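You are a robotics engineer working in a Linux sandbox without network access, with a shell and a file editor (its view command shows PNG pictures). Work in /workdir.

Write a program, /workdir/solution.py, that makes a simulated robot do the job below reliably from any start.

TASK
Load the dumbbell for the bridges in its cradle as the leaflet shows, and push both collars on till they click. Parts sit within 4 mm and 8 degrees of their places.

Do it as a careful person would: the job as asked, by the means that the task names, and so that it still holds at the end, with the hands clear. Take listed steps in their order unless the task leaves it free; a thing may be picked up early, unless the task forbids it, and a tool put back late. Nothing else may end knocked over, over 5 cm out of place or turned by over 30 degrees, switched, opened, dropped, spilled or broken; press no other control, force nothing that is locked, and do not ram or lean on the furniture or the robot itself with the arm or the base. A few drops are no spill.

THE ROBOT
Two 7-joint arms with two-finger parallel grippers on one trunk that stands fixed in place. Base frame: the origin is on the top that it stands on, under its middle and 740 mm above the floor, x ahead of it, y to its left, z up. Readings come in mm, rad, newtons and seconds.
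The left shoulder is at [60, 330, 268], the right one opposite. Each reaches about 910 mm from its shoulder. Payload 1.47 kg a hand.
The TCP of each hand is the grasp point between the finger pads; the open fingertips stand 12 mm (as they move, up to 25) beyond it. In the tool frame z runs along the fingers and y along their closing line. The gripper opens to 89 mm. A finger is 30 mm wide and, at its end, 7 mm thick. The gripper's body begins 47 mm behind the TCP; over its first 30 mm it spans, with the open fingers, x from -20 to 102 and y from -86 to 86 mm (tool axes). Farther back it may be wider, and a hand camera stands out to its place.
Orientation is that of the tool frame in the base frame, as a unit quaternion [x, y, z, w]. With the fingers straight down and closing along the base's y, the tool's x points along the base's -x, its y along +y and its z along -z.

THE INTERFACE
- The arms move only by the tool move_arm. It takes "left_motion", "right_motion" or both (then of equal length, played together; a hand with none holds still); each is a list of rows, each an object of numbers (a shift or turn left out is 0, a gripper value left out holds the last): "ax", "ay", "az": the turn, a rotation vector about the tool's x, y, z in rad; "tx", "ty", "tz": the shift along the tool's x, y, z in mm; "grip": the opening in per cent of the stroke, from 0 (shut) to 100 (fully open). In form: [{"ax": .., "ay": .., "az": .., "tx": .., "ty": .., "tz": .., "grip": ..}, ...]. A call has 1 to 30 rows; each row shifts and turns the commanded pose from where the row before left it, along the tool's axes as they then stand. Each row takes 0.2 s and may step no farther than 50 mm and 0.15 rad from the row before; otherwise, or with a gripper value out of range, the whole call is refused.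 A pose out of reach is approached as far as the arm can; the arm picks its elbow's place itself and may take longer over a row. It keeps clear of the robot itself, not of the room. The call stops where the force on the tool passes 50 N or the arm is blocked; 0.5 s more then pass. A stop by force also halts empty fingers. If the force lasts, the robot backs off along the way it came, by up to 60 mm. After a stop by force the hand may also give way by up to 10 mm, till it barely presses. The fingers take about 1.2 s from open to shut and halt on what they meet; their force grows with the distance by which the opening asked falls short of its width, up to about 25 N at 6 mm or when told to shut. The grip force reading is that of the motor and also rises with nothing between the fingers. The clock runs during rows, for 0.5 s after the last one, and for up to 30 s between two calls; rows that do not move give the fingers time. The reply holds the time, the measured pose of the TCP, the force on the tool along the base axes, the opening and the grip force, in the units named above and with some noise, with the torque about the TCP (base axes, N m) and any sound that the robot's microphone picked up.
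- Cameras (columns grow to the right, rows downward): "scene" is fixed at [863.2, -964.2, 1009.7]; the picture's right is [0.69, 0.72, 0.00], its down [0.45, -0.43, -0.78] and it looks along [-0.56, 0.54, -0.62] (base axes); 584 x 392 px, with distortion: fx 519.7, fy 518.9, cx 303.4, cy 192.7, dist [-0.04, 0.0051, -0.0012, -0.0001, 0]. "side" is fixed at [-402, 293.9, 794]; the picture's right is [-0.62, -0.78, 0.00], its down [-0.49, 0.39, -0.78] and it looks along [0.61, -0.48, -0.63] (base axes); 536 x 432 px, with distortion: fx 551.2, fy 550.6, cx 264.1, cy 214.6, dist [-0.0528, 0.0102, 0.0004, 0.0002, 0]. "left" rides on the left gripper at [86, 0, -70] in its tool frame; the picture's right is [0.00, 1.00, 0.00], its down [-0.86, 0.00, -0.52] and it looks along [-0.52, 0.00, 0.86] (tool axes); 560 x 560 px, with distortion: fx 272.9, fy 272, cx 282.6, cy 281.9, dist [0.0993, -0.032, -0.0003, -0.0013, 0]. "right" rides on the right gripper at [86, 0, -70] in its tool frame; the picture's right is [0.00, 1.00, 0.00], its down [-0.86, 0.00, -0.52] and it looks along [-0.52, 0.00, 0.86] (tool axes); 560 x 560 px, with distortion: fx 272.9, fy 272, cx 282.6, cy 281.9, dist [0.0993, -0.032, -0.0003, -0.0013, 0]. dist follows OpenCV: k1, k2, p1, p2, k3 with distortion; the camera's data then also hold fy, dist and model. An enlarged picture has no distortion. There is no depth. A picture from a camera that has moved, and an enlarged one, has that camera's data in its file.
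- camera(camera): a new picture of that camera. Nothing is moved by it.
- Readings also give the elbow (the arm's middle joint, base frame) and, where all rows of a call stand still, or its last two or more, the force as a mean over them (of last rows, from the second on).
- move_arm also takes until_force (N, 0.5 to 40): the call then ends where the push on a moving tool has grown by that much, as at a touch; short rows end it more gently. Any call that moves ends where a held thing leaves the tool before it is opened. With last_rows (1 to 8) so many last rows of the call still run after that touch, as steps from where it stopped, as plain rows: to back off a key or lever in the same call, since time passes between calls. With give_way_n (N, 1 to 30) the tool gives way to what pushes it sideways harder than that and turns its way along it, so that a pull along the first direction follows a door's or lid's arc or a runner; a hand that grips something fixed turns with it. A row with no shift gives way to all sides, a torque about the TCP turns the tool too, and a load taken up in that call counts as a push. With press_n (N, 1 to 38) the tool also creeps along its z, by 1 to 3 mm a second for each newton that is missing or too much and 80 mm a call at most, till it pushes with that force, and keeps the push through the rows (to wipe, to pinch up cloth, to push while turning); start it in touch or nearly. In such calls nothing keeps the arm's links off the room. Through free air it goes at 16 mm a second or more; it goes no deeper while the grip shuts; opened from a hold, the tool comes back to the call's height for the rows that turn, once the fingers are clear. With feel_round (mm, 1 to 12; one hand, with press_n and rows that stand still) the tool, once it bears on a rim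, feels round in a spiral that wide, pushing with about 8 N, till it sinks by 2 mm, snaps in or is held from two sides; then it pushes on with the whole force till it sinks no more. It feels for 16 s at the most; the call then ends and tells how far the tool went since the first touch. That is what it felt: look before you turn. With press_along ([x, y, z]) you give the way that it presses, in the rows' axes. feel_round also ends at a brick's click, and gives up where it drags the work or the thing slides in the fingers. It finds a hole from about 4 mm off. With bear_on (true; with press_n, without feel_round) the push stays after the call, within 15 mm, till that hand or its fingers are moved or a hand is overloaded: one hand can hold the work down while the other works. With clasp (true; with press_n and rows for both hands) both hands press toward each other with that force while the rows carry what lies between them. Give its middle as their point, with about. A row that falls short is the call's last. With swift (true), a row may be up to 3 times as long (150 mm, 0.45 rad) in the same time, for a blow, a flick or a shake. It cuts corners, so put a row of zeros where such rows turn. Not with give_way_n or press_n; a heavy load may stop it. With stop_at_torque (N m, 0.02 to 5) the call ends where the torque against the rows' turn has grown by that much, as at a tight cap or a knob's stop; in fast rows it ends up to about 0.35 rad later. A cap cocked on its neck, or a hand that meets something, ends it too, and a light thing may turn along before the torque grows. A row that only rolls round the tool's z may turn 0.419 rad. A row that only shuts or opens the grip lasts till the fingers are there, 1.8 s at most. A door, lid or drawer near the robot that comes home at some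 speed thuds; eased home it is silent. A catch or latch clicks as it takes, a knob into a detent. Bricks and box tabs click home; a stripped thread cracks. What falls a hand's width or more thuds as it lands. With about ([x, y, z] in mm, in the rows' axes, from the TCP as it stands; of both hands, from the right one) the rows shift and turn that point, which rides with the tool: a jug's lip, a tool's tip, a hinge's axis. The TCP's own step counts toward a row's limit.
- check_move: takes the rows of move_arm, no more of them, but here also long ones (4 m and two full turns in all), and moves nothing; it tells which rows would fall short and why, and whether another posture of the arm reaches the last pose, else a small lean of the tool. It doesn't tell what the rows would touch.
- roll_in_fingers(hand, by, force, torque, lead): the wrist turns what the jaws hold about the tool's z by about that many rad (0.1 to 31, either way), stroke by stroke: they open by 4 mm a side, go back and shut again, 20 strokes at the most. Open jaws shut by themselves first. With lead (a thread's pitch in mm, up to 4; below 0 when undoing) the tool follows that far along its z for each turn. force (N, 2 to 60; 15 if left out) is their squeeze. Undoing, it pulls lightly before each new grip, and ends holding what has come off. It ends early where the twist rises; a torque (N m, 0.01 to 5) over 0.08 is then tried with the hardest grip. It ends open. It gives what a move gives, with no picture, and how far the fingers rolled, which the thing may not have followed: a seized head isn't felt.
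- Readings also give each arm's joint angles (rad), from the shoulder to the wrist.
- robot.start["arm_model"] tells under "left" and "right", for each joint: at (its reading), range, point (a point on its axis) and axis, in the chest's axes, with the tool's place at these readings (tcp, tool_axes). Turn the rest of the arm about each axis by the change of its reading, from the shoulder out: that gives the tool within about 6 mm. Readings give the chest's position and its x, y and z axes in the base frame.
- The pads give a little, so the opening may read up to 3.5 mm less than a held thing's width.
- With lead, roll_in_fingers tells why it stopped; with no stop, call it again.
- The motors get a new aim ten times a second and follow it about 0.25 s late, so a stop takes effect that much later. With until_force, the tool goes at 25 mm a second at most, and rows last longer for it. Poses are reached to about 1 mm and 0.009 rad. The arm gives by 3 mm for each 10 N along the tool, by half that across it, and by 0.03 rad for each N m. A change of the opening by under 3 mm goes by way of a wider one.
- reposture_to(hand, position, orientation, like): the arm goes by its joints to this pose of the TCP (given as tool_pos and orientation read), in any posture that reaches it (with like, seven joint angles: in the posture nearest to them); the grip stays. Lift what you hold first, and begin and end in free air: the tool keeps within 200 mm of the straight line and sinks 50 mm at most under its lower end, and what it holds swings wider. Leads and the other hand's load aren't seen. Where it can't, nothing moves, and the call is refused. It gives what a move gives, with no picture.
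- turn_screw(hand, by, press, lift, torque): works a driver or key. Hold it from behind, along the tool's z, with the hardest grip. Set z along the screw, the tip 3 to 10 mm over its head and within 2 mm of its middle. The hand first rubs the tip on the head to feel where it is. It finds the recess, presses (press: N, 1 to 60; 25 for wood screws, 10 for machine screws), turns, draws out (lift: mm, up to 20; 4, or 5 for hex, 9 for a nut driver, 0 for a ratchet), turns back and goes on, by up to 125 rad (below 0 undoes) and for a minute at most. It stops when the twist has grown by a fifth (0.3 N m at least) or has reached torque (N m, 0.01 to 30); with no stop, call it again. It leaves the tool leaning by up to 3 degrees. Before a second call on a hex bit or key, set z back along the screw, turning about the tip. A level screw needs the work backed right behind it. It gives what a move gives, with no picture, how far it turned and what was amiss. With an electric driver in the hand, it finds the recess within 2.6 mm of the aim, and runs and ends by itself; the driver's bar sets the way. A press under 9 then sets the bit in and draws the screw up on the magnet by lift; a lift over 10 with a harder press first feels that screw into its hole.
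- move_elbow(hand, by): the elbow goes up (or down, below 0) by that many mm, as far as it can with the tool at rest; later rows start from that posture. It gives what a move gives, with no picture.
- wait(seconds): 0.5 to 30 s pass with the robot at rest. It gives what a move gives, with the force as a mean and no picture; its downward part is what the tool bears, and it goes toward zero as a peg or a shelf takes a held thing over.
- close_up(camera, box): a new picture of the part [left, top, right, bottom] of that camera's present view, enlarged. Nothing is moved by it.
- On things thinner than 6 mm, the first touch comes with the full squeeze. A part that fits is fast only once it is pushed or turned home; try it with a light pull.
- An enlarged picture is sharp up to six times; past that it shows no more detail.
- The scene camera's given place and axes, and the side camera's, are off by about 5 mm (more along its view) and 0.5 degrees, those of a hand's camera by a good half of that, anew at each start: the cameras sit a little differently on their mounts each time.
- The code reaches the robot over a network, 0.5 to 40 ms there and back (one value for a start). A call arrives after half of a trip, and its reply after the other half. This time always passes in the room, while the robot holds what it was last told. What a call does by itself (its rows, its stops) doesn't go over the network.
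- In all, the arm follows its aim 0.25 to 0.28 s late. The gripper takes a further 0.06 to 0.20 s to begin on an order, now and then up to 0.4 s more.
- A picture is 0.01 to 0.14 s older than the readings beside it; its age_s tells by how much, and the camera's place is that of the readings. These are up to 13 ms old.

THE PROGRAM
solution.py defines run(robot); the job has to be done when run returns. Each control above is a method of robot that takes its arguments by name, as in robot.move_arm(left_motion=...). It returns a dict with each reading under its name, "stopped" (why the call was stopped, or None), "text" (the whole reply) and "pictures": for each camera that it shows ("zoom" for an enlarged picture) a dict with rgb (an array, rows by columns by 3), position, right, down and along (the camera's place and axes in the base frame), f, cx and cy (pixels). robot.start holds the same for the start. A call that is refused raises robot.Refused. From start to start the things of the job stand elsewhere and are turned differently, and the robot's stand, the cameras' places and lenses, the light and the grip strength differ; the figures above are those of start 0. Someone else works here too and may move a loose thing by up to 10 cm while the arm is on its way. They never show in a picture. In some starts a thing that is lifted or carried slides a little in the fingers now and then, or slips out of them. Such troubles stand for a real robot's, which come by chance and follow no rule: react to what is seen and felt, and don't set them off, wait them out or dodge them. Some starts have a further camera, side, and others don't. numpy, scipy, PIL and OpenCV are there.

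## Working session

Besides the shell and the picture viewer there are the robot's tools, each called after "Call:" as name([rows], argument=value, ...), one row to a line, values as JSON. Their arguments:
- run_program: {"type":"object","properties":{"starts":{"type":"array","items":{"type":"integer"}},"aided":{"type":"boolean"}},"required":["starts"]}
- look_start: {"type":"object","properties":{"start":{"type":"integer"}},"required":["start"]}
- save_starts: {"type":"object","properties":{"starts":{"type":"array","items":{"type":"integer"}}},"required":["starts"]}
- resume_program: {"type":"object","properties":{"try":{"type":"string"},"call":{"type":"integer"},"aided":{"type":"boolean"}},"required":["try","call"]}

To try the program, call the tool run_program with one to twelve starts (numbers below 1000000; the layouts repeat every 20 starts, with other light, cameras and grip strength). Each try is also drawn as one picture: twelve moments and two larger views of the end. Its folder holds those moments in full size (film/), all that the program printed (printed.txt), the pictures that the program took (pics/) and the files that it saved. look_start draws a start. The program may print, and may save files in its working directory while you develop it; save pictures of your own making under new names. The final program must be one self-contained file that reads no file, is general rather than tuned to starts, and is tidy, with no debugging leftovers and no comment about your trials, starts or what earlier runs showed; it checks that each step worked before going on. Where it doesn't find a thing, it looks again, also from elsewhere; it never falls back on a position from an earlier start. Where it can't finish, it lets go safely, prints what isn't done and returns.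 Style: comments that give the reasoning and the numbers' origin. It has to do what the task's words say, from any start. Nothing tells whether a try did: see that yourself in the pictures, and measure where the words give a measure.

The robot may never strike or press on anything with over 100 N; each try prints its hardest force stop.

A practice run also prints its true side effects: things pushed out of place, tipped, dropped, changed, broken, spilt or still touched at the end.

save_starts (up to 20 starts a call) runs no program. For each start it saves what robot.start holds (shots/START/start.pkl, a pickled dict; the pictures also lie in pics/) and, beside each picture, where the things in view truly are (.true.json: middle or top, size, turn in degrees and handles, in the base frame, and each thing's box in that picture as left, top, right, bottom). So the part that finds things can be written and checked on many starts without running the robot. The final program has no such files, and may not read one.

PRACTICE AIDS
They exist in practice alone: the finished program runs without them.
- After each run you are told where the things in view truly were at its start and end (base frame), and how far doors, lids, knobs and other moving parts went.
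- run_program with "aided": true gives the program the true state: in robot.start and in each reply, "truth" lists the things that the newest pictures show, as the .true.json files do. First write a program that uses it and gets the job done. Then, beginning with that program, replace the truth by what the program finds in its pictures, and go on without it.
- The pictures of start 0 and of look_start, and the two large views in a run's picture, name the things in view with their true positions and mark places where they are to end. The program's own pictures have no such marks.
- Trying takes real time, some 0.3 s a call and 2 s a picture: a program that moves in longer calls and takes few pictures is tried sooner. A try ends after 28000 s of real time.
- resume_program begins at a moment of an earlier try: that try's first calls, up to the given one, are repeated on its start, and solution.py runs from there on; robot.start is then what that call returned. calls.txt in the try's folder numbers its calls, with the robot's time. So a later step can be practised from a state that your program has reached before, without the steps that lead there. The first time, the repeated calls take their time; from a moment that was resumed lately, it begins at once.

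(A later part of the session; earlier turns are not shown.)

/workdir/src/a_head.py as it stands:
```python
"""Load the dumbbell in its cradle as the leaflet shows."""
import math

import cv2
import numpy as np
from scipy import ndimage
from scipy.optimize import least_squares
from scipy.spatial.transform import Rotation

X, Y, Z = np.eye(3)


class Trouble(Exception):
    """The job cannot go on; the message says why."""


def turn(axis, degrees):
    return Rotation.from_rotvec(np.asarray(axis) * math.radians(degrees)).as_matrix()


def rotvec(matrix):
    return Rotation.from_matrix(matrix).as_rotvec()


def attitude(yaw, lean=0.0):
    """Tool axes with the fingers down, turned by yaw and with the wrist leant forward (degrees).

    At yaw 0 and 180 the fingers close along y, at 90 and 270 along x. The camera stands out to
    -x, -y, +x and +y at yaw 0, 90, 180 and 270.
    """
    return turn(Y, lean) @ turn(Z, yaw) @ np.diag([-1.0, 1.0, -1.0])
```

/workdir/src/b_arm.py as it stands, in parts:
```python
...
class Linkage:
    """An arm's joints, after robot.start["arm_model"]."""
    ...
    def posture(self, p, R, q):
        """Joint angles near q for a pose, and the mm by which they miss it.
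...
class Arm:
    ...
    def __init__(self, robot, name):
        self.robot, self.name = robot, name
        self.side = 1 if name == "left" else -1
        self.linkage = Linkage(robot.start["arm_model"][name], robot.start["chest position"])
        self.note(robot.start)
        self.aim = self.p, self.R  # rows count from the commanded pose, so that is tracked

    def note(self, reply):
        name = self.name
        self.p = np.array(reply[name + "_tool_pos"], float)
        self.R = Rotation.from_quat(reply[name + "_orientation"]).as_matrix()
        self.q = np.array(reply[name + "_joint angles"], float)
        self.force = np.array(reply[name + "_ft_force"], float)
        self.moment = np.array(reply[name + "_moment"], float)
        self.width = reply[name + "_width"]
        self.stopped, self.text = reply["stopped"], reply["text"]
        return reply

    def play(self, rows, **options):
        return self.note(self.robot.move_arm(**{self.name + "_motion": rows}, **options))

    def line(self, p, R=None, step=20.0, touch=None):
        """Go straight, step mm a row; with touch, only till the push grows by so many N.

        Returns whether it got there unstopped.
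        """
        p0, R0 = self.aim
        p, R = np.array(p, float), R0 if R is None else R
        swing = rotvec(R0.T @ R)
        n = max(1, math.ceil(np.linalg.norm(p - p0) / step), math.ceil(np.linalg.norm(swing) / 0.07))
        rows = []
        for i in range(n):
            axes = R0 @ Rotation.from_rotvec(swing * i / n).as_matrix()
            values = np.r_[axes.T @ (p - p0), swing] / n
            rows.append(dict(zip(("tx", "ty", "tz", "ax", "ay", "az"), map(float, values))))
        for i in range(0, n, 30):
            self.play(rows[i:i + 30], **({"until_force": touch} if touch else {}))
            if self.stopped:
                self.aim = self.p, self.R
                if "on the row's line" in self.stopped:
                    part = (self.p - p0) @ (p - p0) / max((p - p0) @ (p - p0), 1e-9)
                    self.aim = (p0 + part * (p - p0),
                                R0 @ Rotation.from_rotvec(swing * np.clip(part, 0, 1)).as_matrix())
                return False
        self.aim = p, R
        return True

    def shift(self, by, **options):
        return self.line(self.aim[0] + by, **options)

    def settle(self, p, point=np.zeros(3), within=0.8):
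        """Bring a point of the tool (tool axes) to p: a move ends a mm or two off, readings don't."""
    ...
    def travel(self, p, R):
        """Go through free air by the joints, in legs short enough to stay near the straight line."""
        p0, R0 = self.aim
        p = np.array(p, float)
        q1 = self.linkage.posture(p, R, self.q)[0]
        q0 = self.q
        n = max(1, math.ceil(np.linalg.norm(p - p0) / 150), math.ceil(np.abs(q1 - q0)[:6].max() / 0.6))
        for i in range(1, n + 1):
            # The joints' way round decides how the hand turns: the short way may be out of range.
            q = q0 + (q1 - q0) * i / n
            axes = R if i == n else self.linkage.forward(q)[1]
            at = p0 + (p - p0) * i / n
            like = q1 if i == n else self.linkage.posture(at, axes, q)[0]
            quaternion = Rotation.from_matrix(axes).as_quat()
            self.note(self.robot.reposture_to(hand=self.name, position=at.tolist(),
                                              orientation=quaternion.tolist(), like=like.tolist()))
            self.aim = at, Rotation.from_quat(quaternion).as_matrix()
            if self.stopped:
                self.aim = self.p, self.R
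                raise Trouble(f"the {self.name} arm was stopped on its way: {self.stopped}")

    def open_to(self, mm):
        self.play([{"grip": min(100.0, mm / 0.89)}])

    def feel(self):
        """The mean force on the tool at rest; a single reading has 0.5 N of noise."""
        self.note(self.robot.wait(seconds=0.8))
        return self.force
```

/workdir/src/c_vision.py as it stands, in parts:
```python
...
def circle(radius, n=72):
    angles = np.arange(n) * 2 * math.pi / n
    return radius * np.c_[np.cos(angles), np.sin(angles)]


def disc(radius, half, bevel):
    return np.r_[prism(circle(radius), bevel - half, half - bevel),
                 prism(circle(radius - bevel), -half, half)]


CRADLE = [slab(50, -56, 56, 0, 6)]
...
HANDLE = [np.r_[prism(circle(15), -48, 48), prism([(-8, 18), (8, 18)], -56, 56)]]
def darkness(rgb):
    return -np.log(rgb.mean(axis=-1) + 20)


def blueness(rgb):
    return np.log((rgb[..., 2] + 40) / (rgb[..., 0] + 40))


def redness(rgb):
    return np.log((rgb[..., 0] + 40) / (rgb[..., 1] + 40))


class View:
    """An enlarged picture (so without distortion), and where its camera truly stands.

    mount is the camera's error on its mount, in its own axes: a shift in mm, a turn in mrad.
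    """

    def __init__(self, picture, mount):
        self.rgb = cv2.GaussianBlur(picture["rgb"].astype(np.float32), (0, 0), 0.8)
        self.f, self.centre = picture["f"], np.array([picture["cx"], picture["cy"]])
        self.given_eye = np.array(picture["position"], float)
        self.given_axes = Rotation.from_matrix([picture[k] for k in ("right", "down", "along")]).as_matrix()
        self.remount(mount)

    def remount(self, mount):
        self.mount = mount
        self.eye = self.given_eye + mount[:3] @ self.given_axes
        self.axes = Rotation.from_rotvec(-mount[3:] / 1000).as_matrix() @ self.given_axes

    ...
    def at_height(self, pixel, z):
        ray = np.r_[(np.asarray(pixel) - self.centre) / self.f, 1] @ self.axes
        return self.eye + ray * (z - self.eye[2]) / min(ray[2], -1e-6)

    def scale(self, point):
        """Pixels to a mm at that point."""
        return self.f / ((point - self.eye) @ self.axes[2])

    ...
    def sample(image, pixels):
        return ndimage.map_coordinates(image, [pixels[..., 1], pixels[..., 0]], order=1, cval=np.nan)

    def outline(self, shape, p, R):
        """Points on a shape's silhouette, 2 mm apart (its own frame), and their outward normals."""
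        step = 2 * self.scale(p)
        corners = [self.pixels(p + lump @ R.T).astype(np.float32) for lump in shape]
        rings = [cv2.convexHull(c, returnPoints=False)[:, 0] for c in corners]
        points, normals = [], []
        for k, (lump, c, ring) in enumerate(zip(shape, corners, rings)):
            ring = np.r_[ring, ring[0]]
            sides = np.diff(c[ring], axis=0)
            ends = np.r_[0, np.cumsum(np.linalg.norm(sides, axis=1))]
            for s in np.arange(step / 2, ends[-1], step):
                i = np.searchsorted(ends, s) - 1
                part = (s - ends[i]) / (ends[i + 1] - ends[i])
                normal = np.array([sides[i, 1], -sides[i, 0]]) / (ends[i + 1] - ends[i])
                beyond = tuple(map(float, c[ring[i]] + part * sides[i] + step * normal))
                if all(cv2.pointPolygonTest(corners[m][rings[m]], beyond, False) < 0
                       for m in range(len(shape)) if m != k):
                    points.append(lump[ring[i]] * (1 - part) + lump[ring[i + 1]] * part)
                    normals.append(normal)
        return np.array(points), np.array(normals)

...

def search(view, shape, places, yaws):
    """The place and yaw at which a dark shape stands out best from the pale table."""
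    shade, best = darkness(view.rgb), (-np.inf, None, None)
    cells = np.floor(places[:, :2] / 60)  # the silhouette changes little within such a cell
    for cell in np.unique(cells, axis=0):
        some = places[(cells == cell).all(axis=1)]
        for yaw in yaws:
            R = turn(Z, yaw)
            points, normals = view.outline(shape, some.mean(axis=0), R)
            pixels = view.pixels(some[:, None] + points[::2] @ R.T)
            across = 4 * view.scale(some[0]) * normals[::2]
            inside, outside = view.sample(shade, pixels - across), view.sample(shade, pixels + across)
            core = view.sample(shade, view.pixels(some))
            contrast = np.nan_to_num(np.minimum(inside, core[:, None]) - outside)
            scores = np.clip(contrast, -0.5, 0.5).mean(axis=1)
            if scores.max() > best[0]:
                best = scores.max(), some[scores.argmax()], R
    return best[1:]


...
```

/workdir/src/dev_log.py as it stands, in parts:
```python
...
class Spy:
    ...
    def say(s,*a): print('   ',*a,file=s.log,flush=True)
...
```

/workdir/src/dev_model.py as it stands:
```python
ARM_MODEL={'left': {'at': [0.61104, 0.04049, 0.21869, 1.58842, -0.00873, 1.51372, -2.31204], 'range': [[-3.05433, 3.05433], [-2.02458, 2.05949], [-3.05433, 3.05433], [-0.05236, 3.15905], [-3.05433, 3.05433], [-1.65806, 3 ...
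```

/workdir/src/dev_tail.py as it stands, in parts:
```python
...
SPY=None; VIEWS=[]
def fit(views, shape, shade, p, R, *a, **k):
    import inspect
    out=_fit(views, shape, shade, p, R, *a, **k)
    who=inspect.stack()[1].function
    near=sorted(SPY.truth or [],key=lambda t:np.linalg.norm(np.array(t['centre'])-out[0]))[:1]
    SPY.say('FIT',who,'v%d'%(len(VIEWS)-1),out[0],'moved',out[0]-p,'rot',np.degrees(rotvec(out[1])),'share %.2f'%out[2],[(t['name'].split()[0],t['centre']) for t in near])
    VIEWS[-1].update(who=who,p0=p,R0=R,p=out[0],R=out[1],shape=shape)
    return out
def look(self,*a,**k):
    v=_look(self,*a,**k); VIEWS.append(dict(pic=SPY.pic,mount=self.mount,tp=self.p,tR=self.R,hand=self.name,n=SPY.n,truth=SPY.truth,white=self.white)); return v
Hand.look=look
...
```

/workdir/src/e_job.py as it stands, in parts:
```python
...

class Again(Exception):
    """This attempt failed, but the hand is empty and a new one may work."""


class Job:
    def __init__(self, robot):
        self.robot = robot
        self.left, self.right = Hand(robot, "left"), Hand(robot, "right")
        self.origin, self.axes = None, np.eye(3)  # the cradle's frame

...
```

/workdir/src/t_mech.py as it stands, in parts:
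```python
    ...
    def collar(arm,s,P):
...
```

```bash
cd /workdir && cp -r src src_v1 && cat > tmp/q7.py <<'EOF'
exec(open('src/a_head.py').read()+open('src/b_arm.py').read()+open('src/dev_model.py').read())
np.set_printoptions(precision=2,suppress=True)
for name,s in(('left',1),('right',-1)):
    L=Linkage(ARM_MODEL[name],[0,0,268])
    for p in ([245,-50+s*148,100],[245,-50+s*324,60],[150,-50+s*150,60],[245,-50,80]):
        print(name,p,[ (yaw,round(float(L.posture(np.array(p,float),attitude(yaw,10),L.at)[0][6]),1)) for yaw in range(0,360,45)])
EOF
python tmp/q7.py; cat src/t_reach.py; cat tv1.py | head -30; ls shots | head -50
```

```text
left [245, 98, 100] [(0, -2.6), (45, -1.9), (90, -1.1), (135, -0.3), (180, 0.5), (225, 1.3), (270, 2.1), (315, 2.8)]
left [245, 274, 60] [(0, 2.8), (45, -2.5), (90, -1.7), (135, -0.9), (180, -0.1), (225, 0.7), (270, 1.4), (315, 2.2)]
left [150, 100, 60] [(0, -2.5), (45, -1.7), (90, -1.0), (135, -0.2), (180, 0.6), (225, 1.4), (270, 2.2), (315, 2.8)]
left [245, -50, 80] [(0, -2.2), (45, -1.5), (90, -0.7), (135, 0.1), (180, 0.9), (225, 1.7), (270, 2.5), (315, -2.9)]
right [245, -198, 100] [(0, -2.7), (45, 2.7), (90, 2.1), (135, 1.1), (180, 0.5), (225, -0.4), (270, -1.1), (315, -1.9)]
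right [245, -374, 60] [(0, 2.8), (45, 2.2), (90, 1.4), (135, 0.6), (180, -0.2), (225, -0.9), (270, -1.7), (315, -2.5)]
right [150, -200, 60] [(0, -2.9), (45, 2.6), (90, 1.8), (135, 1.1), (180, 0.3), (225, -0.5), (270, -1.3), (315, -2.1)]
right [245, -50, 80] [(0, -2.4), (45, 2.9), (90, 2.2), (135, 1.4), (180, 0.6), (225, -0.2), (270, -0.9), (315, -1.7)]

def run(robot):
    robot=Spy(robot); L,arm=Arm(robot,'left'),Arm(robot,'right')
    y0=-150; A=np.array([125.,y0,62]); s=-1
    L.shift([0,0,60]); L.travel([240,-60,330],attitude(180,0)); L.feel()
    r=robot.close_up(camera='left',box=[0,0,560,560]); robot.say([k for k in r],{k:v for k,v in r['pictures']['zoom'].items() if k!='rgb'},r['pictures']['zoom']['rgb'].shape)
    arm.travel([420,-520,380],attitude(180,10)); L.open_to(32); L.travel([220,y0,220],attitude(90,25))
    def rep(a,name,p,R): robot.say('RESULT',name,'miss',a.p-p,'aerr %.3f'%np.linalg.norm(rotvec(a.R.T@R)),a.q,(a.stopped or '')[:100],[l[:200] for l in a.text.split('\n') if not l.startswith(('left_','right_','time','chest','left joints','right joints','stopped'))])
    for lean,w,y in ((25,32,-112),(25,32,-130),(40,32,-130),(40,44,-142)):
        R=attitude(90,lean); p=A+[0,y,0]-R@[0,0,14]
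        L.line([200,y0-60,150],R); L.open_to(w); L.line(p+[25,0,40]); L.line(p,step=8,touch=8); rep(L,'left straddle %d %d %d'%(lean,w,y),p,R); L.line(p+[50,30,80])
    L.travel([300,y0+260,260],attitude(180,10))
    # front grip
    P=np.array([247,-336,53.]); R=attitude(180,35); g=np.array([-8,0,42.])
    arm.travel(P-R@g+[0,0,90],R); arm.open_to(30); arm.line(P-R@g,step=6,touch=8); arm.open_to(0); robot.T('plate'); g=arm.R.T@(P-arm.p); g[1]=0
    arm.shift([0,0,30],step=8); arm.feel(); robot.say('expect',arm.p+arm.R@g)
    arm.line([P[0],y0-148,83]-R@g); arm.line([200,y0-141,62]-R@g); arm.feel(); robot.say('expect',arm.p+arm.R@g)
    for y in(-141,-136):
        arm.line([165,y0+y,62]-R@g); p=[122,y0+y,62]-R@g; arm.line(p,step=3,touch=3); arm.feel(); rep(arm,'plate y%d'%y,p,R); robot.say('expect',arm.p+arm.R@g); arm.line([165,y0+y,62]-R@g)
    for yaw in(-8,-14):
        R2=turn(Z,yaw)@R; y=-141
        arm.line([165,y0+y,62]-R2@g,R2); p=[122,y0+y,62]-R2@g; arm.line(p,step=3,touch=3); arm.feel(); rep(arm,'plate yaw%d'%yaw,p,R2); robot.say('expect',arm.p+arm.R@g); arm.line([165,y0+y,62]-R2@g)
exec(open('src/a_head.py').read()+open('src/c_vision.py').read())
import pickle,time,sys
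from PIL import Image, ImageDraw
from vis import montage
np.set_printoptions(precision=2, suppress=True, linewidth=200)
def draw(view,shape,p,R,size=None):
    im=Image.fromarray(view.rgb.astype(np.uint8)); d=ImageDraw.Draw(im); pts,n=view.outline(shape,p,R)
    for (u,v),nn in zip(view.pixels(p+pts@R.T),n): d.ellipse([u-1,v-1,u+1,v+1],fill=(0,255,0))
    return im.resize((size,size)) if size else im
def yaw(R): return math.degrees(math.atan2(R[1,0],R[0,0]))
if __name__=='__main__':
  ims=[];M={}
  for s in (0,2,3,4,11,12,16,17,33,54):
    d=pickle.load(open('runs/013_start%s/views.pkl'%s,'rb')); t0=time.time()
    v=View(d['survey'][0],np.zeros(6))
    p,R=search(v,CRADLE,grid(np.array([170,-60,0.]),100,240),[0])
    p1,R1,sh=fit([v],CRADLE,darkness,p,R,[8,8,0,0,0,4],[6,3,2])
    print(s,d['y0'],p,p1,round(yaw(R1),1),round(sh,2),'t',round(time.time()-t0,1))
    for h in('left','right'):
        t0=time.time()
        vs=[View(d['%s_cradle%d'%(h,y)][0],np.zeros(6)) for y in(90,180,270)]
        p2,R2,sh=fit(vs,CRADLE,darkness,p1,R1,[6,6,0,0,0,2],[9,6,4,2,1.5,1.5],[3,3,3,6,6,6])
        print('    ',h,p2,round(yaw(R2),2),round(sh,2),vs[0].mount,'t',round(time.time()-t0,1)); M[s,h]=vs[0].mount,p2,R2
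    ims.append(draw(vs[0],CRADLE,p2,R2,400))
  pickle.dump(M,open('tmp/mounts.pkl','wb'))
  print(d['survey'][0]['right'].tolist())
0
1
10
11
12
13
14
15
16
17
18
19
2
3
4
5
6
7
8
9
```

```bash
cd /workdir && python - <<'EOF'
import re
def sub(path, a, b):
    s=open(path).read(); assert s.count(a)==1,(path,a,s.count(a)); open(path,'w').write(s.replace(a,b))
sub('src/a_head.py','''def turn(axis''','''class Again(Exception):
    """This attempt failed, but a new one may work."""


def unit(vector):
    return vector / np.linalg.norm(vector)


def turn(axis''')
sub('src/a_head.py','''def attitude(''','''def between(R0, R1, part):
    return R0 @ Rotation.from_rotvec(part * rotvec(R0.T @ R1)).as_matrix()


def attitude(''')
s=open('src/b_arm.py').read()
a=s.index('    def line(self'); b=s.index('    def shift(self')
s=s[:a]+'''    def line(self, p, R=None, step=20.0, touch=None):
        """Go straight, step mm a row; with touch, only till the push grows by so many N.

        Returns whether it got there.
        """
        p0, R0 = self.aim
        p, R = np.array(p, float), R0 if R is None else R
        way, swing = p - p0, rotvec(R0.T @ R)
        n = max(1, math.ceil(np.linalg.norm(way) / step), math.ceil(np.linalg.norm(swing) / 0.07))
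        rows = [dict(zip(("tx", "ty", "tz", "ax", "ay", "az"),
                         (np.r_[between(R0, R, i / n).T @ way, swing] / n).tolist())) for i in range(n)]
        short = False
        for i in range(0, n, 30):
            self.play(rows[i:i + 30], **({"until_force": touch} if touch else {}))
            short = short or "short by" in self.text
            if self.stopped and "on the row's line" in self.stopped and not short:
                part = (self.p - p0) @ way / max(way @ way, 1e-9)
                self.aim = p0 + part * way, between(R0, R, np.clip(part, 0, 1))
                return False
            if self.stopped:
                break
        if short or self.stopped:  # the robot then counts on from where it is
            self.aim = self.p, self.R
            return not self.stopped and np.linalg.norm(p - self.p) < 3
        self.aim = p, R
        return True

'''+s[b:]
s=s.replace('''        self.note(robot.start)
''','''        self.clicked = False
        self.note(robot.start)
''').replace('''reply["stopped"], reply["text"]
''','''reply["stopped"], reply["text"]
        for sound in re.findall(r"\\b(snap|pop)\\b", self.text):  # a catch that takes, or lets go
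            self.clicked = sound == "snap"
''').replace('''raise Trouble(f"the {self.name} arm was stopped on its way''','''raise Again(f"the arm was stopped on its way''')
open('src/b_arm.py','w').write(s)
sub('src/a_head.py','import math\n','import math\nimport re\n')

s=open('src/c_vision.py').read()
s=s.replace('''    mount is the camera's error on its mount, in its own axes: a shift in mm, a turn in mrad.
    """

    def __init__(self, picture, mount):
        self.rgb = cv2.GaussianBlur(picture["rgb"].astype(np.float32), (0, 0), 0.8)
''','''    mount is the camera's error on its mount, in its own axes: a shift in mm, a turn in mrad.
    gain takes the colour cast out.
    """

    def __init__(self, picture, mount, gain=1.0):
        self.rgb = gain * cv2.GaussianBlur(picture["rgb"].astype(np.float32), (0, 0), 0.8)
''')
s=s.replace('''    def outline(self''','''    def cover(self, shape, p, R, margin):
        """The pixels of a shape, and of margin mm round it."""
        image = np.zeros(self.rgb.shape[:2], np.uint8)
        if (p - self.eye) @ self.axes[2] > 80:  # else it is beside or behind the camera
            for lump in shape:
                hull = cv2.convexHull(self.pixels(p + lump @ R.T).round().astype(np.int32))
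                cv2.fillConvexPoly(image, hull, 1)
                cv2.polylines(image, [hull], True, 1, max(1, round(2 * margin * self.scale(p))))
        return image > 0

    def outline(self''')
a=s.index('def search('); 
s=s[:a]+'''def search(views, shades, shape, places, turns, solid=True):
    """The place and turn at which a shape stands out best; shades are high where it may be.

    A solid shape must also be so in its middle.
    """
    best = -np.inf, None, None
    cells = np.floor((places[:, :2] - places[:, :2].min(axis=0)) / 64)
    for cell in np.unique(cells, axis=0):  # the silhouette changes little within such a cell
        some = places[(cells == cell).all(axis=1)]
        for R in turns:
            scores = 0
            for view, shade in zip(views, shades):
                points, normals = view.outline(shape, some.mean(axis=0), R)
                pixels = view.pixels(some[:, None] + points[::3] @ R.T)
                across = 4 * view.scale(some[0]) * normals[::3]
                inside, outside = view.sample(shade, pixels - across), view.sample(shade, pixels + across)
                if solid:
                    inside = np.minimum(inside, view.sample(shade, view.pixels(some))[:, None])
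                scores = scores + np.clip(np.nan_to_num(inside - outside), -0.5, 0.5).mean(axis=1)
            if scores.max() > best[0]:
                best = scores.max(), some[scores.argmax()], R
    return best[1:]


def grid(middle, half_x, half_y, half_z=0, step=4):
    ticks = [np.arange(-half, half + 1, step) for half in (half_x, half_y, half_z)]
    return middle + np.stack(np.meshgrid(*ticks), axis=-1).reshape(-1, 3)
'''
open('src/c_vision.py','w').write(s)
EOF
cat > src/d_hand.py <<'EOF'


class Part:
    """A ring that goes on the bar. Its own y is its axis.

    height is that of its middle when it stands in the rack; held is where its middle is to lie in
    the tool's axes, and width what the fingers then span.
    """

    def __init__(self, name, colour, radius, half, bevel, height, held, width):
        self.name, self.colour, self.radius, self.half, self.height = name, colour, radius, half, height
        self.held, self.width = np.array(held, float), width
        self.shape = [disc(radius, half, bevel)]
        self.shade = blueness if colour == "blue" else redness

    def mask(self, rgb):
        """Its colour, in a picture where the table is a grey of 140.

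        There the wooden racks reach a redness of 0.2, orange lies at 0.3 to 0.55 and red beyond;
        glints on steel reach a blueness of 0.45, and the blue plates lie above 0.65.
        """
        red, blue = redness(rgb), blueness(rgb)
        if self.colour == "blue":
            return blue > 0.55
        is_red = (red > 0.5) & (red > -0.72 * blue)
        if self.colour == "red":
            return is_red
        return (red > 0.27) & (blue < -0.55) & ~ndimage.binary_dilation(is_red, iterations=3)

    def spots(self, view, z, hidden=False):
        """The middles of the patches of its colour and of about its size, taken to be at height z."""
        mask = ndimage.binary_closing(self.mask(view.rgb) & ~np.asarray(hidden), iterations=2)
        labels = ndimage.label(mask)[0]
        found = []
        for i, (rows, columns) in enumerate(ndimage.find_objects(labels), 1):
            p = view.at_height([(columns.start + columns.stop - 1) / 2, (rows.start + rows.stop - 1) / 2], z)
            area = (labels[rows, columns] == i).sum() / view.scale(p) ** 2
            if area > 1.5 * self.radius * self.half:  # edge-on it covers 4 x radius x half
                found.append(p)
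        return found

    def locate(self, views, hidden, near):
        """Its pose, however it stands or lies within 30 mm of near, and the share of outline that fits."""
        shades = [np.where(known, np.nan, ndimage.gaussian_filter(0.5 * self.mask(view.rgb), 2 * view.scale(near)))
                  for view, known in zip(views, hidden)]
        turns = [turn(Z, yaw) @ turn(X, 90 - tilt)  # about 16 degrees apart
                 for tilt, count, span in ((0, 1, 360), (20, 8, 360), (40, 15, 360), (58, 20, 360),
                                           (74, 22, 360), (90, 12, 180))
                 for yaw in np.arange(count) * span / count]
        p = np.r_[near[:2], 35]
        for places in (grid(0 * p, 30, 30, 30, step=6), grid(0 * p, 9, 9, 9, step=3)):
            p, R = search(views, shades, self.shape, p + places, turns, solid=False)
        return fit(views, self.shape, self.shade, p, R, [5, 5, 5, 10, 10, 10], [7, 5, 3, 2, 1.5, 1.5])


# A plate is held by its faces, so high that the fingertips (25 mm past the TCP) pass 5 mm clear of
# the sleeve. A collar is held across its rim, as deep as the rack's top lets the fingertips go.
LARGE = Part("large plate", "blue", 48, 5.5, 1.8, height=53, held=(9, 0, 43), width=11)
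SMALL = Part("small plate", "orange", 38, 4.5, 1.0, height=43, held=(9, 0, 43), width=9)
COLLAR = Part("collar", "red", 22, 10, 2.3, height=37, held=(0, 0, 12), width=44)


class Hand(Arm):
    """An arm with the camera on its gripper."""

    def __init__(self, robot, name):
        super().__init__(robot, name)
        self.mount, self.gain = np.zeros(6), 1.0
        self.lens = View(robot.start["pictures"][name], self.mount)
        self.lens_pose = self.p, self.R
        self.trail = []  # the poses by which what it holds came from its place

    def look(self, point=None, radius=0.0):
        """A picture taken at rest: the whole view, or radius mm round a point."""
        self.feel()
        size = min(self.lens.rgb.shape[:2])
        middle, half = np.full(2, size / 2), size / 2
        if point is not None:
            p, R = self.lens_pose
            point = p + R @ self.R.T @ (point - self.p)  # where the first picture would show it
            half = np.clip(abs(radius * self.lens.scale(point)), size / 12, size / 2)
            middle = np.clip(self.lens.pixels(point), half, size - half)
        box = [int(v) for v in (*(middle - half), *(middle + half))]
        return View(self.robot.close_up(camera=self.name, box=box)["pictures"]["zoom"], self.mount, self.gain)

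    def where(self, point):
        return self.p + self.R @ point

    def holds(self, width):
        """The pads give, so the opening reads up to 3.5 mm under the width that it holds."""
        return width - 4.5 < self.width < width + 2

    def check_hold(self, width):
        if not self.holds(width):
            self.trail = []
            raise Again("it slipped out of the fingers")

    def take(self, p, width):
        """From 75 mm back along the fingers, bring the TCP to p and close on a thing that wide."""
        forward = self.aim[1][:, 2]
        self.line(p - 40 * forward)
        self.settle(p - 40 * forward)
        if not self.shift(40 * forward, step=6, touch=8) and (p - self.p) @ forward > 2.5:
            raise Again("the fingers did not get down round it")
        self.open_to(0)
        if not self.holds(width):
            raise Again("the fingers did not close on it")
        self.trail = [self.aim]

    def carry(self, width, p, R=None):
        arrived = self.line(p, R, step=5, touch=20)  # well over the weight that comes on in lifting
        self.check_hold(width)
        if not arrived and np.linalg.norm(p - self.p) > 10:
            raise Again("the way was blocked")
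        self.trail.append(self.aim)

    def release(self, opening, back):
        self.trail = []
        self.open_to(opening)
        self.shift(-back * self.R[:, 2], step=15, touch=None)

    def let_go(self):
        """Put back what it holds by the way that it came, and get clear."""
        for p, R in reversed(self.trail):
            self.line(p, R, step=5, touch=12)
        self.release(self.width + 10, 90 if self.p[2] < 180 else 0)
EOF
cat > src/e_station.py <<'EOF'


# ------------------------------------------------------------------------------- the station

TIP = 131.0  # the sleeves end this far from the bar's middle
PLAY = 2.3  # the hexagons stand this far outside the cradle's uprights, so the bar can slide
AXIS_HEIGHT = 61.5  # the notches' floor and the handle's radius
BAR_HEIGHT = 20.5  # of its axis when it lies on its hexagons


def fingertip(opening):
    """How far the fingertips stand beyond the TCP: 25 mm when shut, 12 when open."""
    return 25 - 13 * (min(opening, 89) / 89) ** 1.7


def gripper(opening):
    """Points on the fingers, the body, the camera and the wrist, in the tool's axes."""
    tip, half = fingertip(opening), opening / 2
    points = []
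    for back in np.linspace(0, tip + 47, 9):  # a finger is 7 mm thick at its end, and grows
        thick = np.interp(back, [0, 25, 70], [7, 14, 42])
        points += [(x, side * (half + t), tip - back) for x in (-15, 0, 15) for side in (1, -1)
                   for t in (0, thick / 2, thick)]
    points += [(x, y, z) for x in (-20, 20) for y in np.linspace(-1, 1, 11) * (42 + half) for z in (-47, -77)]
    points += [(x, y, z) for x, z in ((45, -47), (75, -47), (102, -47), (117, -70), (110, -100))
               for y in (-25, -8, 8, 25)]
    points += [(x, y, z) for x, y in circle(48, 12) for z in range(-100, -281, -30)]
    return np.array(points, float)


def sweep(points, poses):
    """Where points of the tool pass in straight moves through these poses, after the first."""
    return np.concatenate([p0 + part * (p1 - p0) + points @ between(R0, R1, part).T
                           for (p0, R0), (p1, R1) in zip(poses, poses[1:])
                           for part in np.linspace(0, 1, 13)[1:]])


class Station:
    """The cradle's frame (x toward the leaflet, y along the bar), and what stands round it."""

    def __init__(self, origin, axes, pedestals):
        self.origin, self.axes, self.pedestals = origin, axes, pedestals
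        self.stock, self.loaded = [], []  # (part, its middle): in the racks, and on the bar
        mast = self.local(np.zeros(3))  # it stands at the base frame's origin, on a bracket
        self.boxes = [((-50, -56, 0), (50, 56, 6)), ((-28, -53, 0), (28, 53, 75)),
                      ((-21, -66, 41), (21, 66, 82)), ((-13, -TIP - PLAY, 49), (13, TIP + PLAY, 74)),
                      (mast + (-60, -50, 0), mast + (78, 50, 115)), (mast + (-30, -30, 0), mast + (30, 30, 999))]

    def place(self, x, y, z):
        return self.origin + self.axes @ [x, y, z]

    def local(self, p):
        return (p - self.origin) @ self.axes

    def on_axis(self, hand, along):
        return self.place(0, hand.side * along, AXIS_HEIGHT)

    def along(self, hand, point):
        """How far out along the bar a point of the tool is, on that hand's side."""
        return hand.side * self.local(hand.where(point))[1]

    def outward(self, hand):
        return hand.side * self.axes[:, 1]

    def pose(self, yaw, lean=0.0):
        return self.axes @ attitude(yaw, lean)

    def room(self, hand):
        """From the sleeve's end to the axis of that arm's pedestal."""
        return np.linalg.norm((self.on_axis(hand, TIP) - hand.linkage.shoulder)[:2])

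    def add_rack(self, stock):
        """A rack is 100 mm wide and 24 high, and ends 21 mm past its first and last slot."""
        self.stock += stock
        middles = self.local(np.array([p for _, p in stock]))
        x = np.median(middles[:, 0])
        self.boxes.append(((x - 52, middles[:, 1].min() - 23, 0), (x + 52, middles[:, 1].max() + 23, 24)))

    def clearance(self, points):
        """How far the points stay from everything there, in mm; below 0 if one is inside."""
        local = self.local(points)
        x, y, z = local.T
        # The leaflet's foot is 195 mm before the cradle; it leans back by 36 degrees.
        gaps = [z, np.maximum.reduce([0.81 * (192 + 0.725 * z - x), np.abs(y) - 245, z - 268])]
        gaps += [np.maximum(low - local, local - high).max(axis=1) for low, high in self.boxes]
        for part, middle in self.stock + self.loaded:
            x, y, z = (local - self.local(middle)).T
            gaps.append(np.maximum(np.hypot(x, z) - part.radius, np.abs(y) - part.half) - 2)
        # The pedestals' radius is 47 mm, and the robot keeps a margin of its own to them.
        gaps += [np.linalg.norm((points - pedestal)[:, :2], axis=1) - 65 for pedestal in self.pedestals]
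        return np.min(gaps)

    def known(self, view, part):
        """The pixels of such parts whose places are known."""
        covers = [view.cover(part.shape, p, self.axes, 4) for other, p in self.stock + self.loaded if other is part]
        return np.any(covers + [np.zeros(view.rgb.shape[:2], bool)], axis=0)

    def best_grip(self, hand, grips, opening, usual):
        """Of these TCP poses, the one nearest to the usual turn that has room; None if none has."""
        def cost(grip):
            p, R = grip
            room = self.clearance(sweep(gripper(opening), [(p - 80 * R[:, 2], R), grip]))
            # With its wrist (250 mm behind the TCP) within 205 mm of the pedestal's axis, the arm
            # folds into itself; and the last joint's travel ends where the camera points back.
            cramped = 205 - np.linalg.norm((p - 250 * R[:, 2] - hand.linkage.shoulder)[:2])
            if room < -2 or cramped > 25 or R[0, 0] < -0.5:
                return np.inf
            return math.degrees(np.linalg.norm(rotvec(usual.T @ R))) + 3 * max(cramped, 0) + 12 * max(2 - room, 0)

        costs = [cost(grip) for grip in grips]
        return grips[np.argmin(costs)] if np.isfinite(min(costs)) else None

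    def low_way(self, points, start, end):
        """The lowest way from one pose to over another that leaves these points of the tool 8 mm of room.

        What slips out on a low way does not fall far.
        """
        (p0, R0), (p1, R1) = start, end
        ways = [[(p0 + rise * up / up[2], R0), (np.r_[p1[:2], max(p0[2] + rise, p1[2])], R1)]
                for rise in range(16, 161, 4) for up in (Z, -R0[:, 2])]
        touching = min(self.clearance(p0 + points @ R0.T), 0)  # a thing at rest touches its support
        return max(ways, key=lambda way: min(self.clearance(sweep(points, way)), 8)
                   + min(self.clearance(sweep(points, [start, way[0]])) - touching + 1, 0))
EOF
cat > src/f_job.py <<'EOF'


# ----------------------------------------------------------------------------------- the job
# The leaflet's steps 3 to 6, with each part's place along the bar in mm from its middle: the
# plates rest against the hexagon (it ends at 64) and one another, and the collar's catch follows.

STEPS = [(LARGE, 70.0), (LARGE, 81.0), (SMALL, 91.0), (COLLAR, 106.5)]
TRIES = 6


class Job:
    def __init__(self, robot):
        self.robot = robot
        self.left, self.right = self.hands = [Hand(robot, "left"), Hand(robot, "right")]
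        self.station = None
        self.missing = ["the bar"] + [f"the {hand.name} {part.name} at {home:.0f} mm"
                                      for part, home in STEPS for hand in self.hands]

    def park(self, hand):
        """Over its own rack: clear of the other hand, and with the whole side in view."""
        hand.travel(self.station.place(175, hand.side * 250, 260), self.station.pose(180, 10))

    # ------------------------------------------------------------------ step 1: the cradle

    def find_cradle(self):
        for hand in self.hands:  # the leaflet stands 265 mm high
            hand.line([*hand.p[:2], max(hand.p[2], 380)])
        self.right.travel([300, -480, 330], attitude(180, 10))
        for x, y in ((240, -60), (240, 90), (250, -170), (330, -60)):
            self.left.travel([x, y, 330], attitude(180))
            view = self.left.look()
            p, R = search([view], [darkness(view.rgb)], CRADLE, grid(np.array([x - 70, y, 0]), 100, 240),
                          [turn(Z, yaw) for yaw in (-8, 0, 8)])
            p, R, share = fit([view], CRADLE, darkness, p, R, [8, 8, 0, 0, 0, 5], [6, 3, 2])
            if share > 0.6:
                break
        else:
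            raise Trouble("the cradle was not found")
        pedestals = [hand.linkage.shoulder for hand in self.hands]
        self.station = Station(p, R, pedestals)
        places, turns = zip(*[self.calibrate(hand) for hand in self.hands])
        self.station = Station(np.mean(places, axis=0), between(*turns, 0.5), pedestals)
        for hand in self.hands:
            self.take_stock(hand)

    def calibrate(self, hand):
        """See the cradle from three sides: that tells its place from the camera's mounting error."""
        station = self.station
        hand.open_to(60)
        for lift in (0, 25):
            views = []
            for yaw, lean, at in ((90, 12, (65, -20, 190)), (180, 5, (45, 0, 170)), (270, 12, (65, 20, 190))):
                hand.travel(station.place(*at) + lift * Z, station.pose(yaw, lean))
                views.append(hand.look(station.place(0, 0, 30), 95))
            p, R, share = fit(views, CRADLE, darkness, station.origin, station.axes, [6, 6, 0, 0, 0, 2],
                              [9, 6, 4, 2, 1.5, 1.5], mount_doubt=[2, 2, 4, 4, 4, 4])
            if share > 0.7:
                hand.mount = views[0].mount
                self.park(hand)
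                return p, R
        raise Trouble(f"the {hand.name} camera does not make out the cradle")

    def take_stock(self, hand):
        """Learn the table's colour in this camera, and what stands in this side's rack."""
        station = self.station
        view = hand.look()
        table = view.pixels(grid(station.place(70, hand.side * 200, 0), 110, 220))
        hand.gain = 140 / np.array([np.nanmedian(view.sample(view.rgb[..., c], table)) for c in range(3)])
        view.rgb *= hand.gain
        # Past x = 190 are the pictures on the leaflet.
        stock = [(part, p) for part in (LARGE, SMALL, COLLAR) for p in part.spots(view, part.height)
                 if 60 < station.local(p)[0] < 190 and 0 < hand.side * station.local(p)[1] < 400]
        if stock:
            station.add_rack(stock)

    # --------------------------------------------------------------------- step 2: the bar

    def find_bar(self, hand):
        """Ends with the fingers over the handle; returns the bar's middle."""
        station = self.station
        for y in (0, 110, -110):
            hand.travel(station.place(115, y, 330), station.pose(180))
            view = hand.look()
            p, R = search([view], [darkness(view.rgb)], HANDLE, grid(station.place(115, y, BAR_HEIGHT), 80, 180),
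                          [turn(Z, yaw) for yaw in range(-90, 90, 6)])
            p, R, share = fit([view], HANDLE, darkness, p, R, [6, 6, 0, 0, 0, 6], [5, 3, 2])
            if share < 0.6:
                continue
            hand.travel(p + 130 * Z, R @ attitude(90))
            seen, R, share = fit([hand.look(p, 140)], HANDLE, darkness, p, R, [6, 6, 0, 0, 0, 6], [5, 3, 2, 1.5])
            if share < 0.65 or np.linalg.norm(seen - p) > 5:
                raise Again("the bar is no longer where it was")
            hand.line(seen + 84 * Z, R @ attitude(90))
            return seen
        # Slipped into the cradle, the dark handle doesn't show against it; the fingers will tell.
        R = station.pose(90, 10)
        hand.travel(station.on_axis(hand, 0) - 110 * R[:, 2], R)
        return station.on_axis(hand, 0)

    @staticmethod
    def bar_in_hand(hand, held):
        """The bar's middle in the tool's axes, from where the handle meets the nearer flange.

        The pads fix all but its slide along its length, which is the tool's x.
        """
        corner = held + [56, 0, -BAR_HEIGHT]
        view = hand.look(hand.where(corner), 35)
        line = corner + np.outer(np.arange(-15, 15.1, 0.25), X)
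        shade = np.mean([view.sample(darkness(view.rgb), view.pixels(hand.p + (line + y * Y) @ hand.R.T))
                         for y in range(-5, 6)], axis=0)
        # The first step to the light counts, for the flange's far edge glints as well.
        lighter = np.flatnonzero(shade[:-6] - shade[6:] > 0.25)
        if not len(lighter) or np.ptp(shade[:lighter[0] + 1]) > 0.3:
            return None
        return held + line[lighter[0] + 5] - corner

    def seat_bar(self, hand):
        station = self.station
        hand.open_to(52)
        p = self.find_bar(hand)
        hand.take(p - 9 * hand.aim[1][:, 2], 30)  # 9 mm over the axis, the fingertips stay off the table
        held = self.bar_in_hand(hand, hand.R.T @ (p - hand.p) * [1, 0, 1])
        if held is None or abs(held[0]) > 10:
            raise Again("the handle is not gripped in its middle")
        over = AXIS_HEIGHT + 42  # the hexagons pass 8 mm over the horns
        hand.carry(30, hand.aim[0] + (over - p[2]) * Z)
        R = station.pose(90, 10)  # leaning keeps the wrist off the mast behind the cradle
        for aside in (0, 3, -3, 6, -6):
            hand.carry(30, station.place(0, aside, over) - R @ held, R)
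            seen = self.bar_in_hand(hand, held)
            held = held if seen is None else seen
            hand.settle(station.place(0, aside, over), held)
            hand.shift(-52 * Z, step=4, touch=6)
            hand.feel()
            hand.check_hold(30)
            if hand.where(held)[2] < AXIS_HEIGHT + 10:  # a hexagon that lands on the horns stops it 16 mm high
                return hand.release(42, 110)
            hand.shift(20 * Z)
        raise Again("the bar does not go down into the cradle")

    # ------------------------------------------------------- steps 3 to 6: finding a part

    def find_stray(self, hand, part):
        """The middle and turn of such a part that is neither in stock nor loaded, however it lies."""
        station, tried = self.station, []
        for x, y in ((175, 250), (175, 90), (110, 180), (175, -90), (175, 370)):
            hand.travel(station.place(x, hand.side * y, 260), station.pose(180, 10))
            view = hand.look()
            spots = part.spots(view, 30, station.known(view, part))
            for spot in sorted(spots, key=lambda p: np.linalg.norm(p - station.place(90, hand.side * 190, 30))):
                x, y, _ = station.local(spot)
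                if not (-130 < x < 200 and -200 < hand.side * y < 430) or any(
                        np.linalg.norm(spot - other) < 15 for other in tried):
                    continue
                tried.append(spot)
                views = []
                for aside in (-75, 75):  # one picture leaves open which way a ring tilts
                    hand.travel(station.place(np.clip(x, 110, 170), y + aside, 230), station.pose(180, 10))
                    views.append(hand.look(spot, part.radius + 55))
                p, R, share = part.locate(views, [station.known(view, part) for view in views], spot)
                if share > 0.45:
                    return p, R
        raise Trouble(f"no {part.name} is to be found on the {hand.name} side")

    def confirm(self, hand, part, p, turned, grip):
        """Look from 75 mm before the grip till the part is where the grip expects it; returns its middle."""
        offset, R = grip[0] - p, grip[1]
        for _ in range(3):
            hand.travel(p + offset - 75 * R[:, 2], R)
            view = hand.look(p, part.radius + 25)
            seen, _, share = fit([view], part.shape, part.shade, p, turned, [8, 8, 4, 0, 0, 3], [9, 5, 3, 1.5, 1.5])
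            if share > 0.6 and np.linalg.norm(seen - p) < 4:
                return seen
            if share < 0.4:
                break
            p = seen
        raise Again(f"the {part.name} is not where it seemed to be")

    def part_in_hand(self, hand, part, held):
        """The part's middle in the tool's axes, as the camera sees it now: it may have slid."""
        p = hand.where(held)
        view = hand.look(p, part.radius + 22)
        seen, _, share = fit([view], part.shape, part.shade, p, self.station.axes, [8, 4, 8, 0, 0, 0],
                             [10, 6, 3, 1.5, 1.5])
        # The fingers hide some of it, so a small change is more likely an error than a slide.
        if share < 0.5 or np.linalg.norm(seen - p) < 2:
            return held
        return hand.R.T @ (seen - hand.p) * [1, 0, 1]

    # ------------------------------------------------------- steps 3 to 6: loading a part

    def usual(self, hand, part, lean):
        """The tool's turn with the part held square to the bar; a collar's puts the camera outboard."""
        return self.station.pose(180 + 90 * hand.side if part is COLLAR else 180, lean)

    def pick(self, hand, part, p, turned):
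        """Grip a standing or leaning part; returns its middle in the tool's axes, or None if there's no way."""
        axis = turned[:, 1]
        if abs(axis[2]) > 0.85:
            return None
        down, grips = unit(axis[2] * axis - Z), []
        for lean in range(-48, 49, 3):
            z = turn(axis, lean) @ down
            for a in (axis, -axis):
                R = np.c_[a, np.cross(z, a), z] if part is COLLAR else np.c_[np.cross(a, z), a, z]
                grips.append((p - R @ part.held, R))
        opening = 56 if part is COLLAR else 30
        grip = self.station.best_grip(hand, grips, opening, self.usual(hand, part, 6 if part is COLLAR else 12))
        if grip is None:
            return None
        hand.open_to(opening)
        p = self.confirm(hand, part, p, turned, grip)
        hand.take(p - grip[1] @ part.held, part.width)
        return hand.R.T @ (p - hand.p) * [1, 0, 1]

    def bring(self, hand, part, held):
        """Carry the part to before the sleeve's end, coming in from the front."""
        station = self.station
        before = TIP + PLAY + part.half + 5
        rim = part.shape[0][::3] @ (turn(Z, 90) if part is COLLAR else np.eye(3))
        R = self.usual(hand, part, 15 if part is COLLAR else 12)
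        stage = station.place(115, hand.side * (before + 3), AXIS_HEIGHT) - R @ held
        for p, R in station.low_way(np.r_[gripper(part.width), held + rim], hand.aim, (stage, R)):
            hand.carry(part.width, p, R)
        R = self.usual(hand, part, self.lean(hand, part))
        if hand.where(held)[2] > 100:  # a high way would bring the gripper down on the loaded plates
            hand.carry(part.width, hand.aim[0] - (hand.where(held)[2] - 90) * Z)
        hand.carry(part.width, station.on_axis(hand, before) - R @ held, R)
        return R

    def lean(self, hand, part):
        """At the sleeve the wrist leans forward, off the mast and, where that is near, off the pedestal."""
        tight = self.station.room(hand) < 140
        if part is COLLAR:
            return 43 if tight else 25
        return 32 if tight else 18

    def thread(self, hand, part, held, R, stop):
        """Slide the held part on till its middle is at stop; returns how far out it is then."""
        station, outward = self.station, self.station.outward(hand)
        start = TIP + PLAY + part.half + 3.5
        aside = np.zeros(3)
        for attempt in range(9):
            held = self.part_in_hand(hand, part, held)
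            hand.check_hold(part.width)
            before = station.on_axis(hand, start) + aside
            hand.line(before - R @ held, R, step=6)
            hand.settle(before, held)
            rest = hand.feel()
            for _ in range(4):  # the bevels give knocks that end a row, though nothing is in the way
                arrived = hand.shift((stop - station.along(hand, held)) * outward, step=3, touch=10)
                push = hand.feel() - rest
                hand.check_hold(part.width)
                if arrived or push @ outward > 5:
                    break
            if arrived or station.along(hand, held) < TIP - PLAY - part.half - 3:
                return station.along(hand, held)
            hand.shift((start - station.along(hand, held)) * outward, step=4)
            across = push - (push @ outward) * outward
            if np.linalg.norm(across) > 2:  # on a bevel, which pushes it toward the middle
                aside = aside + 1.5 * unit(across)
            else:  # flat on the face: try round about
                aside = station.axes @ turn(Y, 135 * attempt) @ [0, 0, 3 + attempt / 3]
        raise Again(f"the {part.name} does not go on the sleeve")

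    def push_home(self, hand, part, now, home):
        """Push with a finger on either side of the sleeve, so that the part cannot cock and jam."""
        station, outward = self.station, self.station.outward(hand)
        R = self.usual(hand, COLLAR, self.lean(hand, COLLAR))
        reach = part.half + 15.4  # from the part's middle to the TCP: half a finger's width
        start = station.on_axis(hand, now + reach + 7) - 14 * R[:, 2]
        hand.travel(start - 85 * R[:, 2], R)
        hand.open_to(32)
        hand.line(start - 35 * R[:, 2])
        hand.settle(start - 35 * R[:, 2])
        if not hand.shift(35 * R[:, 2], step=5, touch=8) and (start - hand.p) @ R[:, 2] > 5:
            raise Again(f"the fingers do not get behind the {part.name}")

        def gap():
            return station.along(hand, 0 * Z) - reach - home

        hand.clicked = False
        missed = hand.shift(-(gap() + PLAY + 4) * outward, step=2.5, touch=7)
        # A plate that stays out has its bar off centre, which takes up to 16 N to slide back; the
        # arm gives 2 mm under that. A collar's catch takes at under 5 N, and must not bear more.
        for force in (12, 18, 24, 24):
            if missed or (hand.clicked if part is COLLAR else gap() < 0.7):
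                break
            hand.shift(-(max(gap(), 0) + 2) * outward, step=1.5, touch=force)
        short = gap()
        hand.shift(8 * outward, step=4)
        hand.shift(-90 * R[:, 2], step=15)
        if missed and short < -PLAY - 2:
            raise Again(f"the {part.name} is not on the sleeve")
        if short > PLAY + 1 or part is COLLAR and not hand.clicked:
            raise Again(f"the {part.name} is not home")

    def load(self, hand, part, home, tries):
        station = self.station
        stock = [item for item in station.stock if item[0] is part and hand.side * station.local(item[1])[1] > 0]
        if stock and not tries:
            item = min(stock, key=lambda item: abs(station.local(item[1])[1]))
            station.stock = [other for other in station.stock if other is not item]
            p, turned = item[1], station.axes
        else:
            p, turned = self.find_stray(hand, part)
        x, y, z = station.local(p)
        now = hand.side * y
        if math.hypot(x, z - AXIS_HEIGHT) > 6 or not 0 < now < TIP + PLAY + part.half / 2:
            held = self.pick(hand, part, p, turned)
            if held is None:
                self.stand_up(hand, part, p, turned)
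                raise Again(f"the {part.name} had to be stood up")
            R = self.bring(hand, part, held)
            # The inner finger and its opening take 20 mm beside a plate, and 9 beside a collar.
            now = self.thread(hand, part, held, R, home + (9.5 if part is COLLAR else 20))
            hand.release(part.width + 8, 60)
        self.push_home(hand, part, now, home)
        station.loaded.append((part, station.on_axis(hand, home)))

    def stand_up(self, hand, part, p, turned):
        raise Trouble(f"the {part.name} lies where it cannot be gripped")

    # ------------------------------------------------------------------------- the whole

    def attempt(self, hand, name, action):
        for tries in range(TRIES):
            try:
                action(tries)
            except (Again, self.robot.Refused) as why:
                print(f"{name}: {why}")
                hand.let_go()
            else:
                self.missing.remove(name)
                return self.park(hand)
        raise Trouble(f"{TRIES} attempts at {name} failed")

    def do(self):
        self.find_cradle()
        self.attempt(self.left, "the bar", lambda tries: self.seat_bar(self.left))
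        hands = list(self.hands)
        for part, home in STEPS:
            for hand in hands:
                self.attempt(hand, f"the {hand.name} {part.name} at {home:.0f} mm",
                             lambda tries: self.load(hand, part, home, tries))
            hands.reverse()


def run(robot):
    job = Job(robot)
    try:
        job.do()
        print("The dumbbell is loaded, and both collars clicked.")
    except (Trouble, Again, robot.Refused) as why:
        print(f"Stopped: {why}. Not in place: {', '.join(job.missing)}.")
        for hand in job.hands:
            hand.let_go()
EOF
rm src/e_job.py
cat > mk.sh <<'EOF'
#!/bin/bash
cd /workdir
P="src/a_head.py src/b_arm.py src/c_vision.py src/d_hand.py src/e_station.py src/f_job.py"
if [ "$1" = final ]; then cat $P > solution.py
else cat $P src/dev_model.py src/dev_log.py src/dev_tail.py $1 > solution.py; fi
python -c "import ast;ast.parse(open('solution.py').read())" && python -c "import solution" && wc -l solution.py
EOF
python - <<'EOF'
s=open('/workdir/src/dev_tail.py').read()
s=s.replace("white=self.white","gain=self.gain")
s=s.replace("    VIEWS[-1].update(who=who,p0=p,R0=R,p=out[0],R=out[1],shape=shape)","    for v in VIEWS[-len(views):]: v.update(who=who,p0=p,R0=R,p=out[0],R=out[1],shape=shape)")
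s=s.replace("'rot',np.degrees(rotvec(out[1]))","'axis',out[1][:,1]").replace("(t['name'].split()[0],t['centre']) for t in near","(t['name'].split()[0],t['centre'],t['yaw'],t['tilt']) for t in near")
s=s.replace("def run(robot):","""_print=print
def print(*a,**k):
    if 'file' not in k and SPY: _print('    PRINT',*a,file=SPY.log,flush=True)
    _print(*a,**k)
_stock=Station.add_rack
def add_rack(self,stock):
    SPY.say('STOCK',[(q.name,p.round().tolist()) for q,p in stock]); _stock(self,stock)
Station.add_rack=add_rack
def run(robot):""")
open('/workdir/src/dev_tail.py','w').write(s)
EOF
./mk.sh
cat > tmp/plan.py <<'EOF'
import sys,time; sys.path.insert(0,'.')
from solution import *
class H: pass
for y0 in (0,-50,-100,-150):
  for name,s in(('left',1),('right',-1)):
    h=H(); h.side=s; h.linkage=Linkage(ARM_MODEL[name],[0,0,268]); h.name=name
    st=Station(np.array([124.6,y0,0]),np.eye(3),[np.array([60,330,268]),np.array([60,-330,268])])
    stock=[(q,np.array([x,y0+s*y,q.height])) for q,x,y in((LARGE,247.5,186),(LARGE,247.5,232),(SMALL,245,278),(COLLAR,243,324))]
    st.stock=[]; _=Station.__dict__; import solution; solution._stock(st,stock)
    job=Job.__new__(Job); job.station=st; out=[]
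    for part,p in stock:
        st.stock=st.stock[1:]; t=time.time()
        axis=Y; down=-Z; grips=[]
        for lean in range(-48,49,3):
            z=turn(axis,lean)@down
            for a in (axis,-axis):
                R = np.c_[a, np.cross(z, a), z] if part is COLLAR else np.c_[np.cross(a, z), a, z]
                grips.append((p - R @ part.held, R))
        g=st.best_grip(h,grips,56 if part is COLLAR else 30,job.usual(h,part,6 if part is COLLAR else 12))
        rim = part.shape[0][::3] @ (turn(Z, 90) if part is COLLAR else np.eye(3))
        R = job.usual(h, part, 15 if part is COLLAR else 12)
        stage = st.place(115, s * (TIP+PLAY+part.half+8), AXIS_HEIGHT) - R @ part.held
        w=st.low_way(np.r_[gripper(part.width), part.held + rim], g, (stage, R))
        out.append((round(math.degrees(math.asin(-g[1][0,2]))),(w[0][0]-g[0]).round().tolist(),round(time.time()-t,1)))
    print(y0,name,out)
EOF
python tmp/plan.py
```

```text
1053 solution.py
0 left [(12, [0.0, 0.0, 28.0], 1.1), (12, [0.0, 0.0, 28.0], 0.9), (12, [0.0, 0.0, 28.0], 0.9), (6, [0.0, 0.0, 20.0], 0.9)]
0 right [(12, [0.0, 0.0, 28.0], 1.1), (12, [0.0, 0.0, 28.0], 1.1), (12, [0.0, 0.0, 28.0], 1.1), (6, [0.0, 0.0, 20.0], 1.0)]
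-50 left [(12, [0.0, 0.0, 28.0], 1.2), (12, [0.0, 0.0, 28.0], 1.0), (12, [0.0, 0.0, 28.0], 1.0), (6, [0.0, 0.0, 20.0], 1.0)]
-50 right [(12, [0.0, 0.0, 28.0], 1.0), (12, [0.0, 0.0, 28.0], 1.0), (12, [0.0, 0.0, 28.0], 0.9), (6, [0.0, 0.0, 20.0], 0.9)]
-100 left [(12, [0.0, 0.0, 28.0], 1.1), (12, [0.0, 0.0, 28.0], 1.0), (12, [0.0, 0.0, 28.0], 1.0), (6, [0.0, 0.0, 20.0], 1.0)]
-100 right [(12, [0.0, 0.0, 28.0], 1.3), (12, [0.0, 0.0, 28.0], 1.3), (12, [0.0, 0.0, 28.0], 1.2), (6, [0.0, 0.0, 20.0], 1.0)]
-150 left [(12, [0.0, 0.0, 28.0], 1.2), (12, [0.0, 0.0, 28.0], 1.0), (12, [0.0, 0.0, 28.0], 1.0), (6, [0.0, 0.0, 20.0], 1.0)]
-150 right [(12, [0.0, 0.0, 28.0], 1.1), (12, [0.0, 0.0, 28.0], 1.1), (12, [0.0, 0.0, 28.0], 1.2), (6, [0.0, 0.0, 20.0], 1.1)]
```

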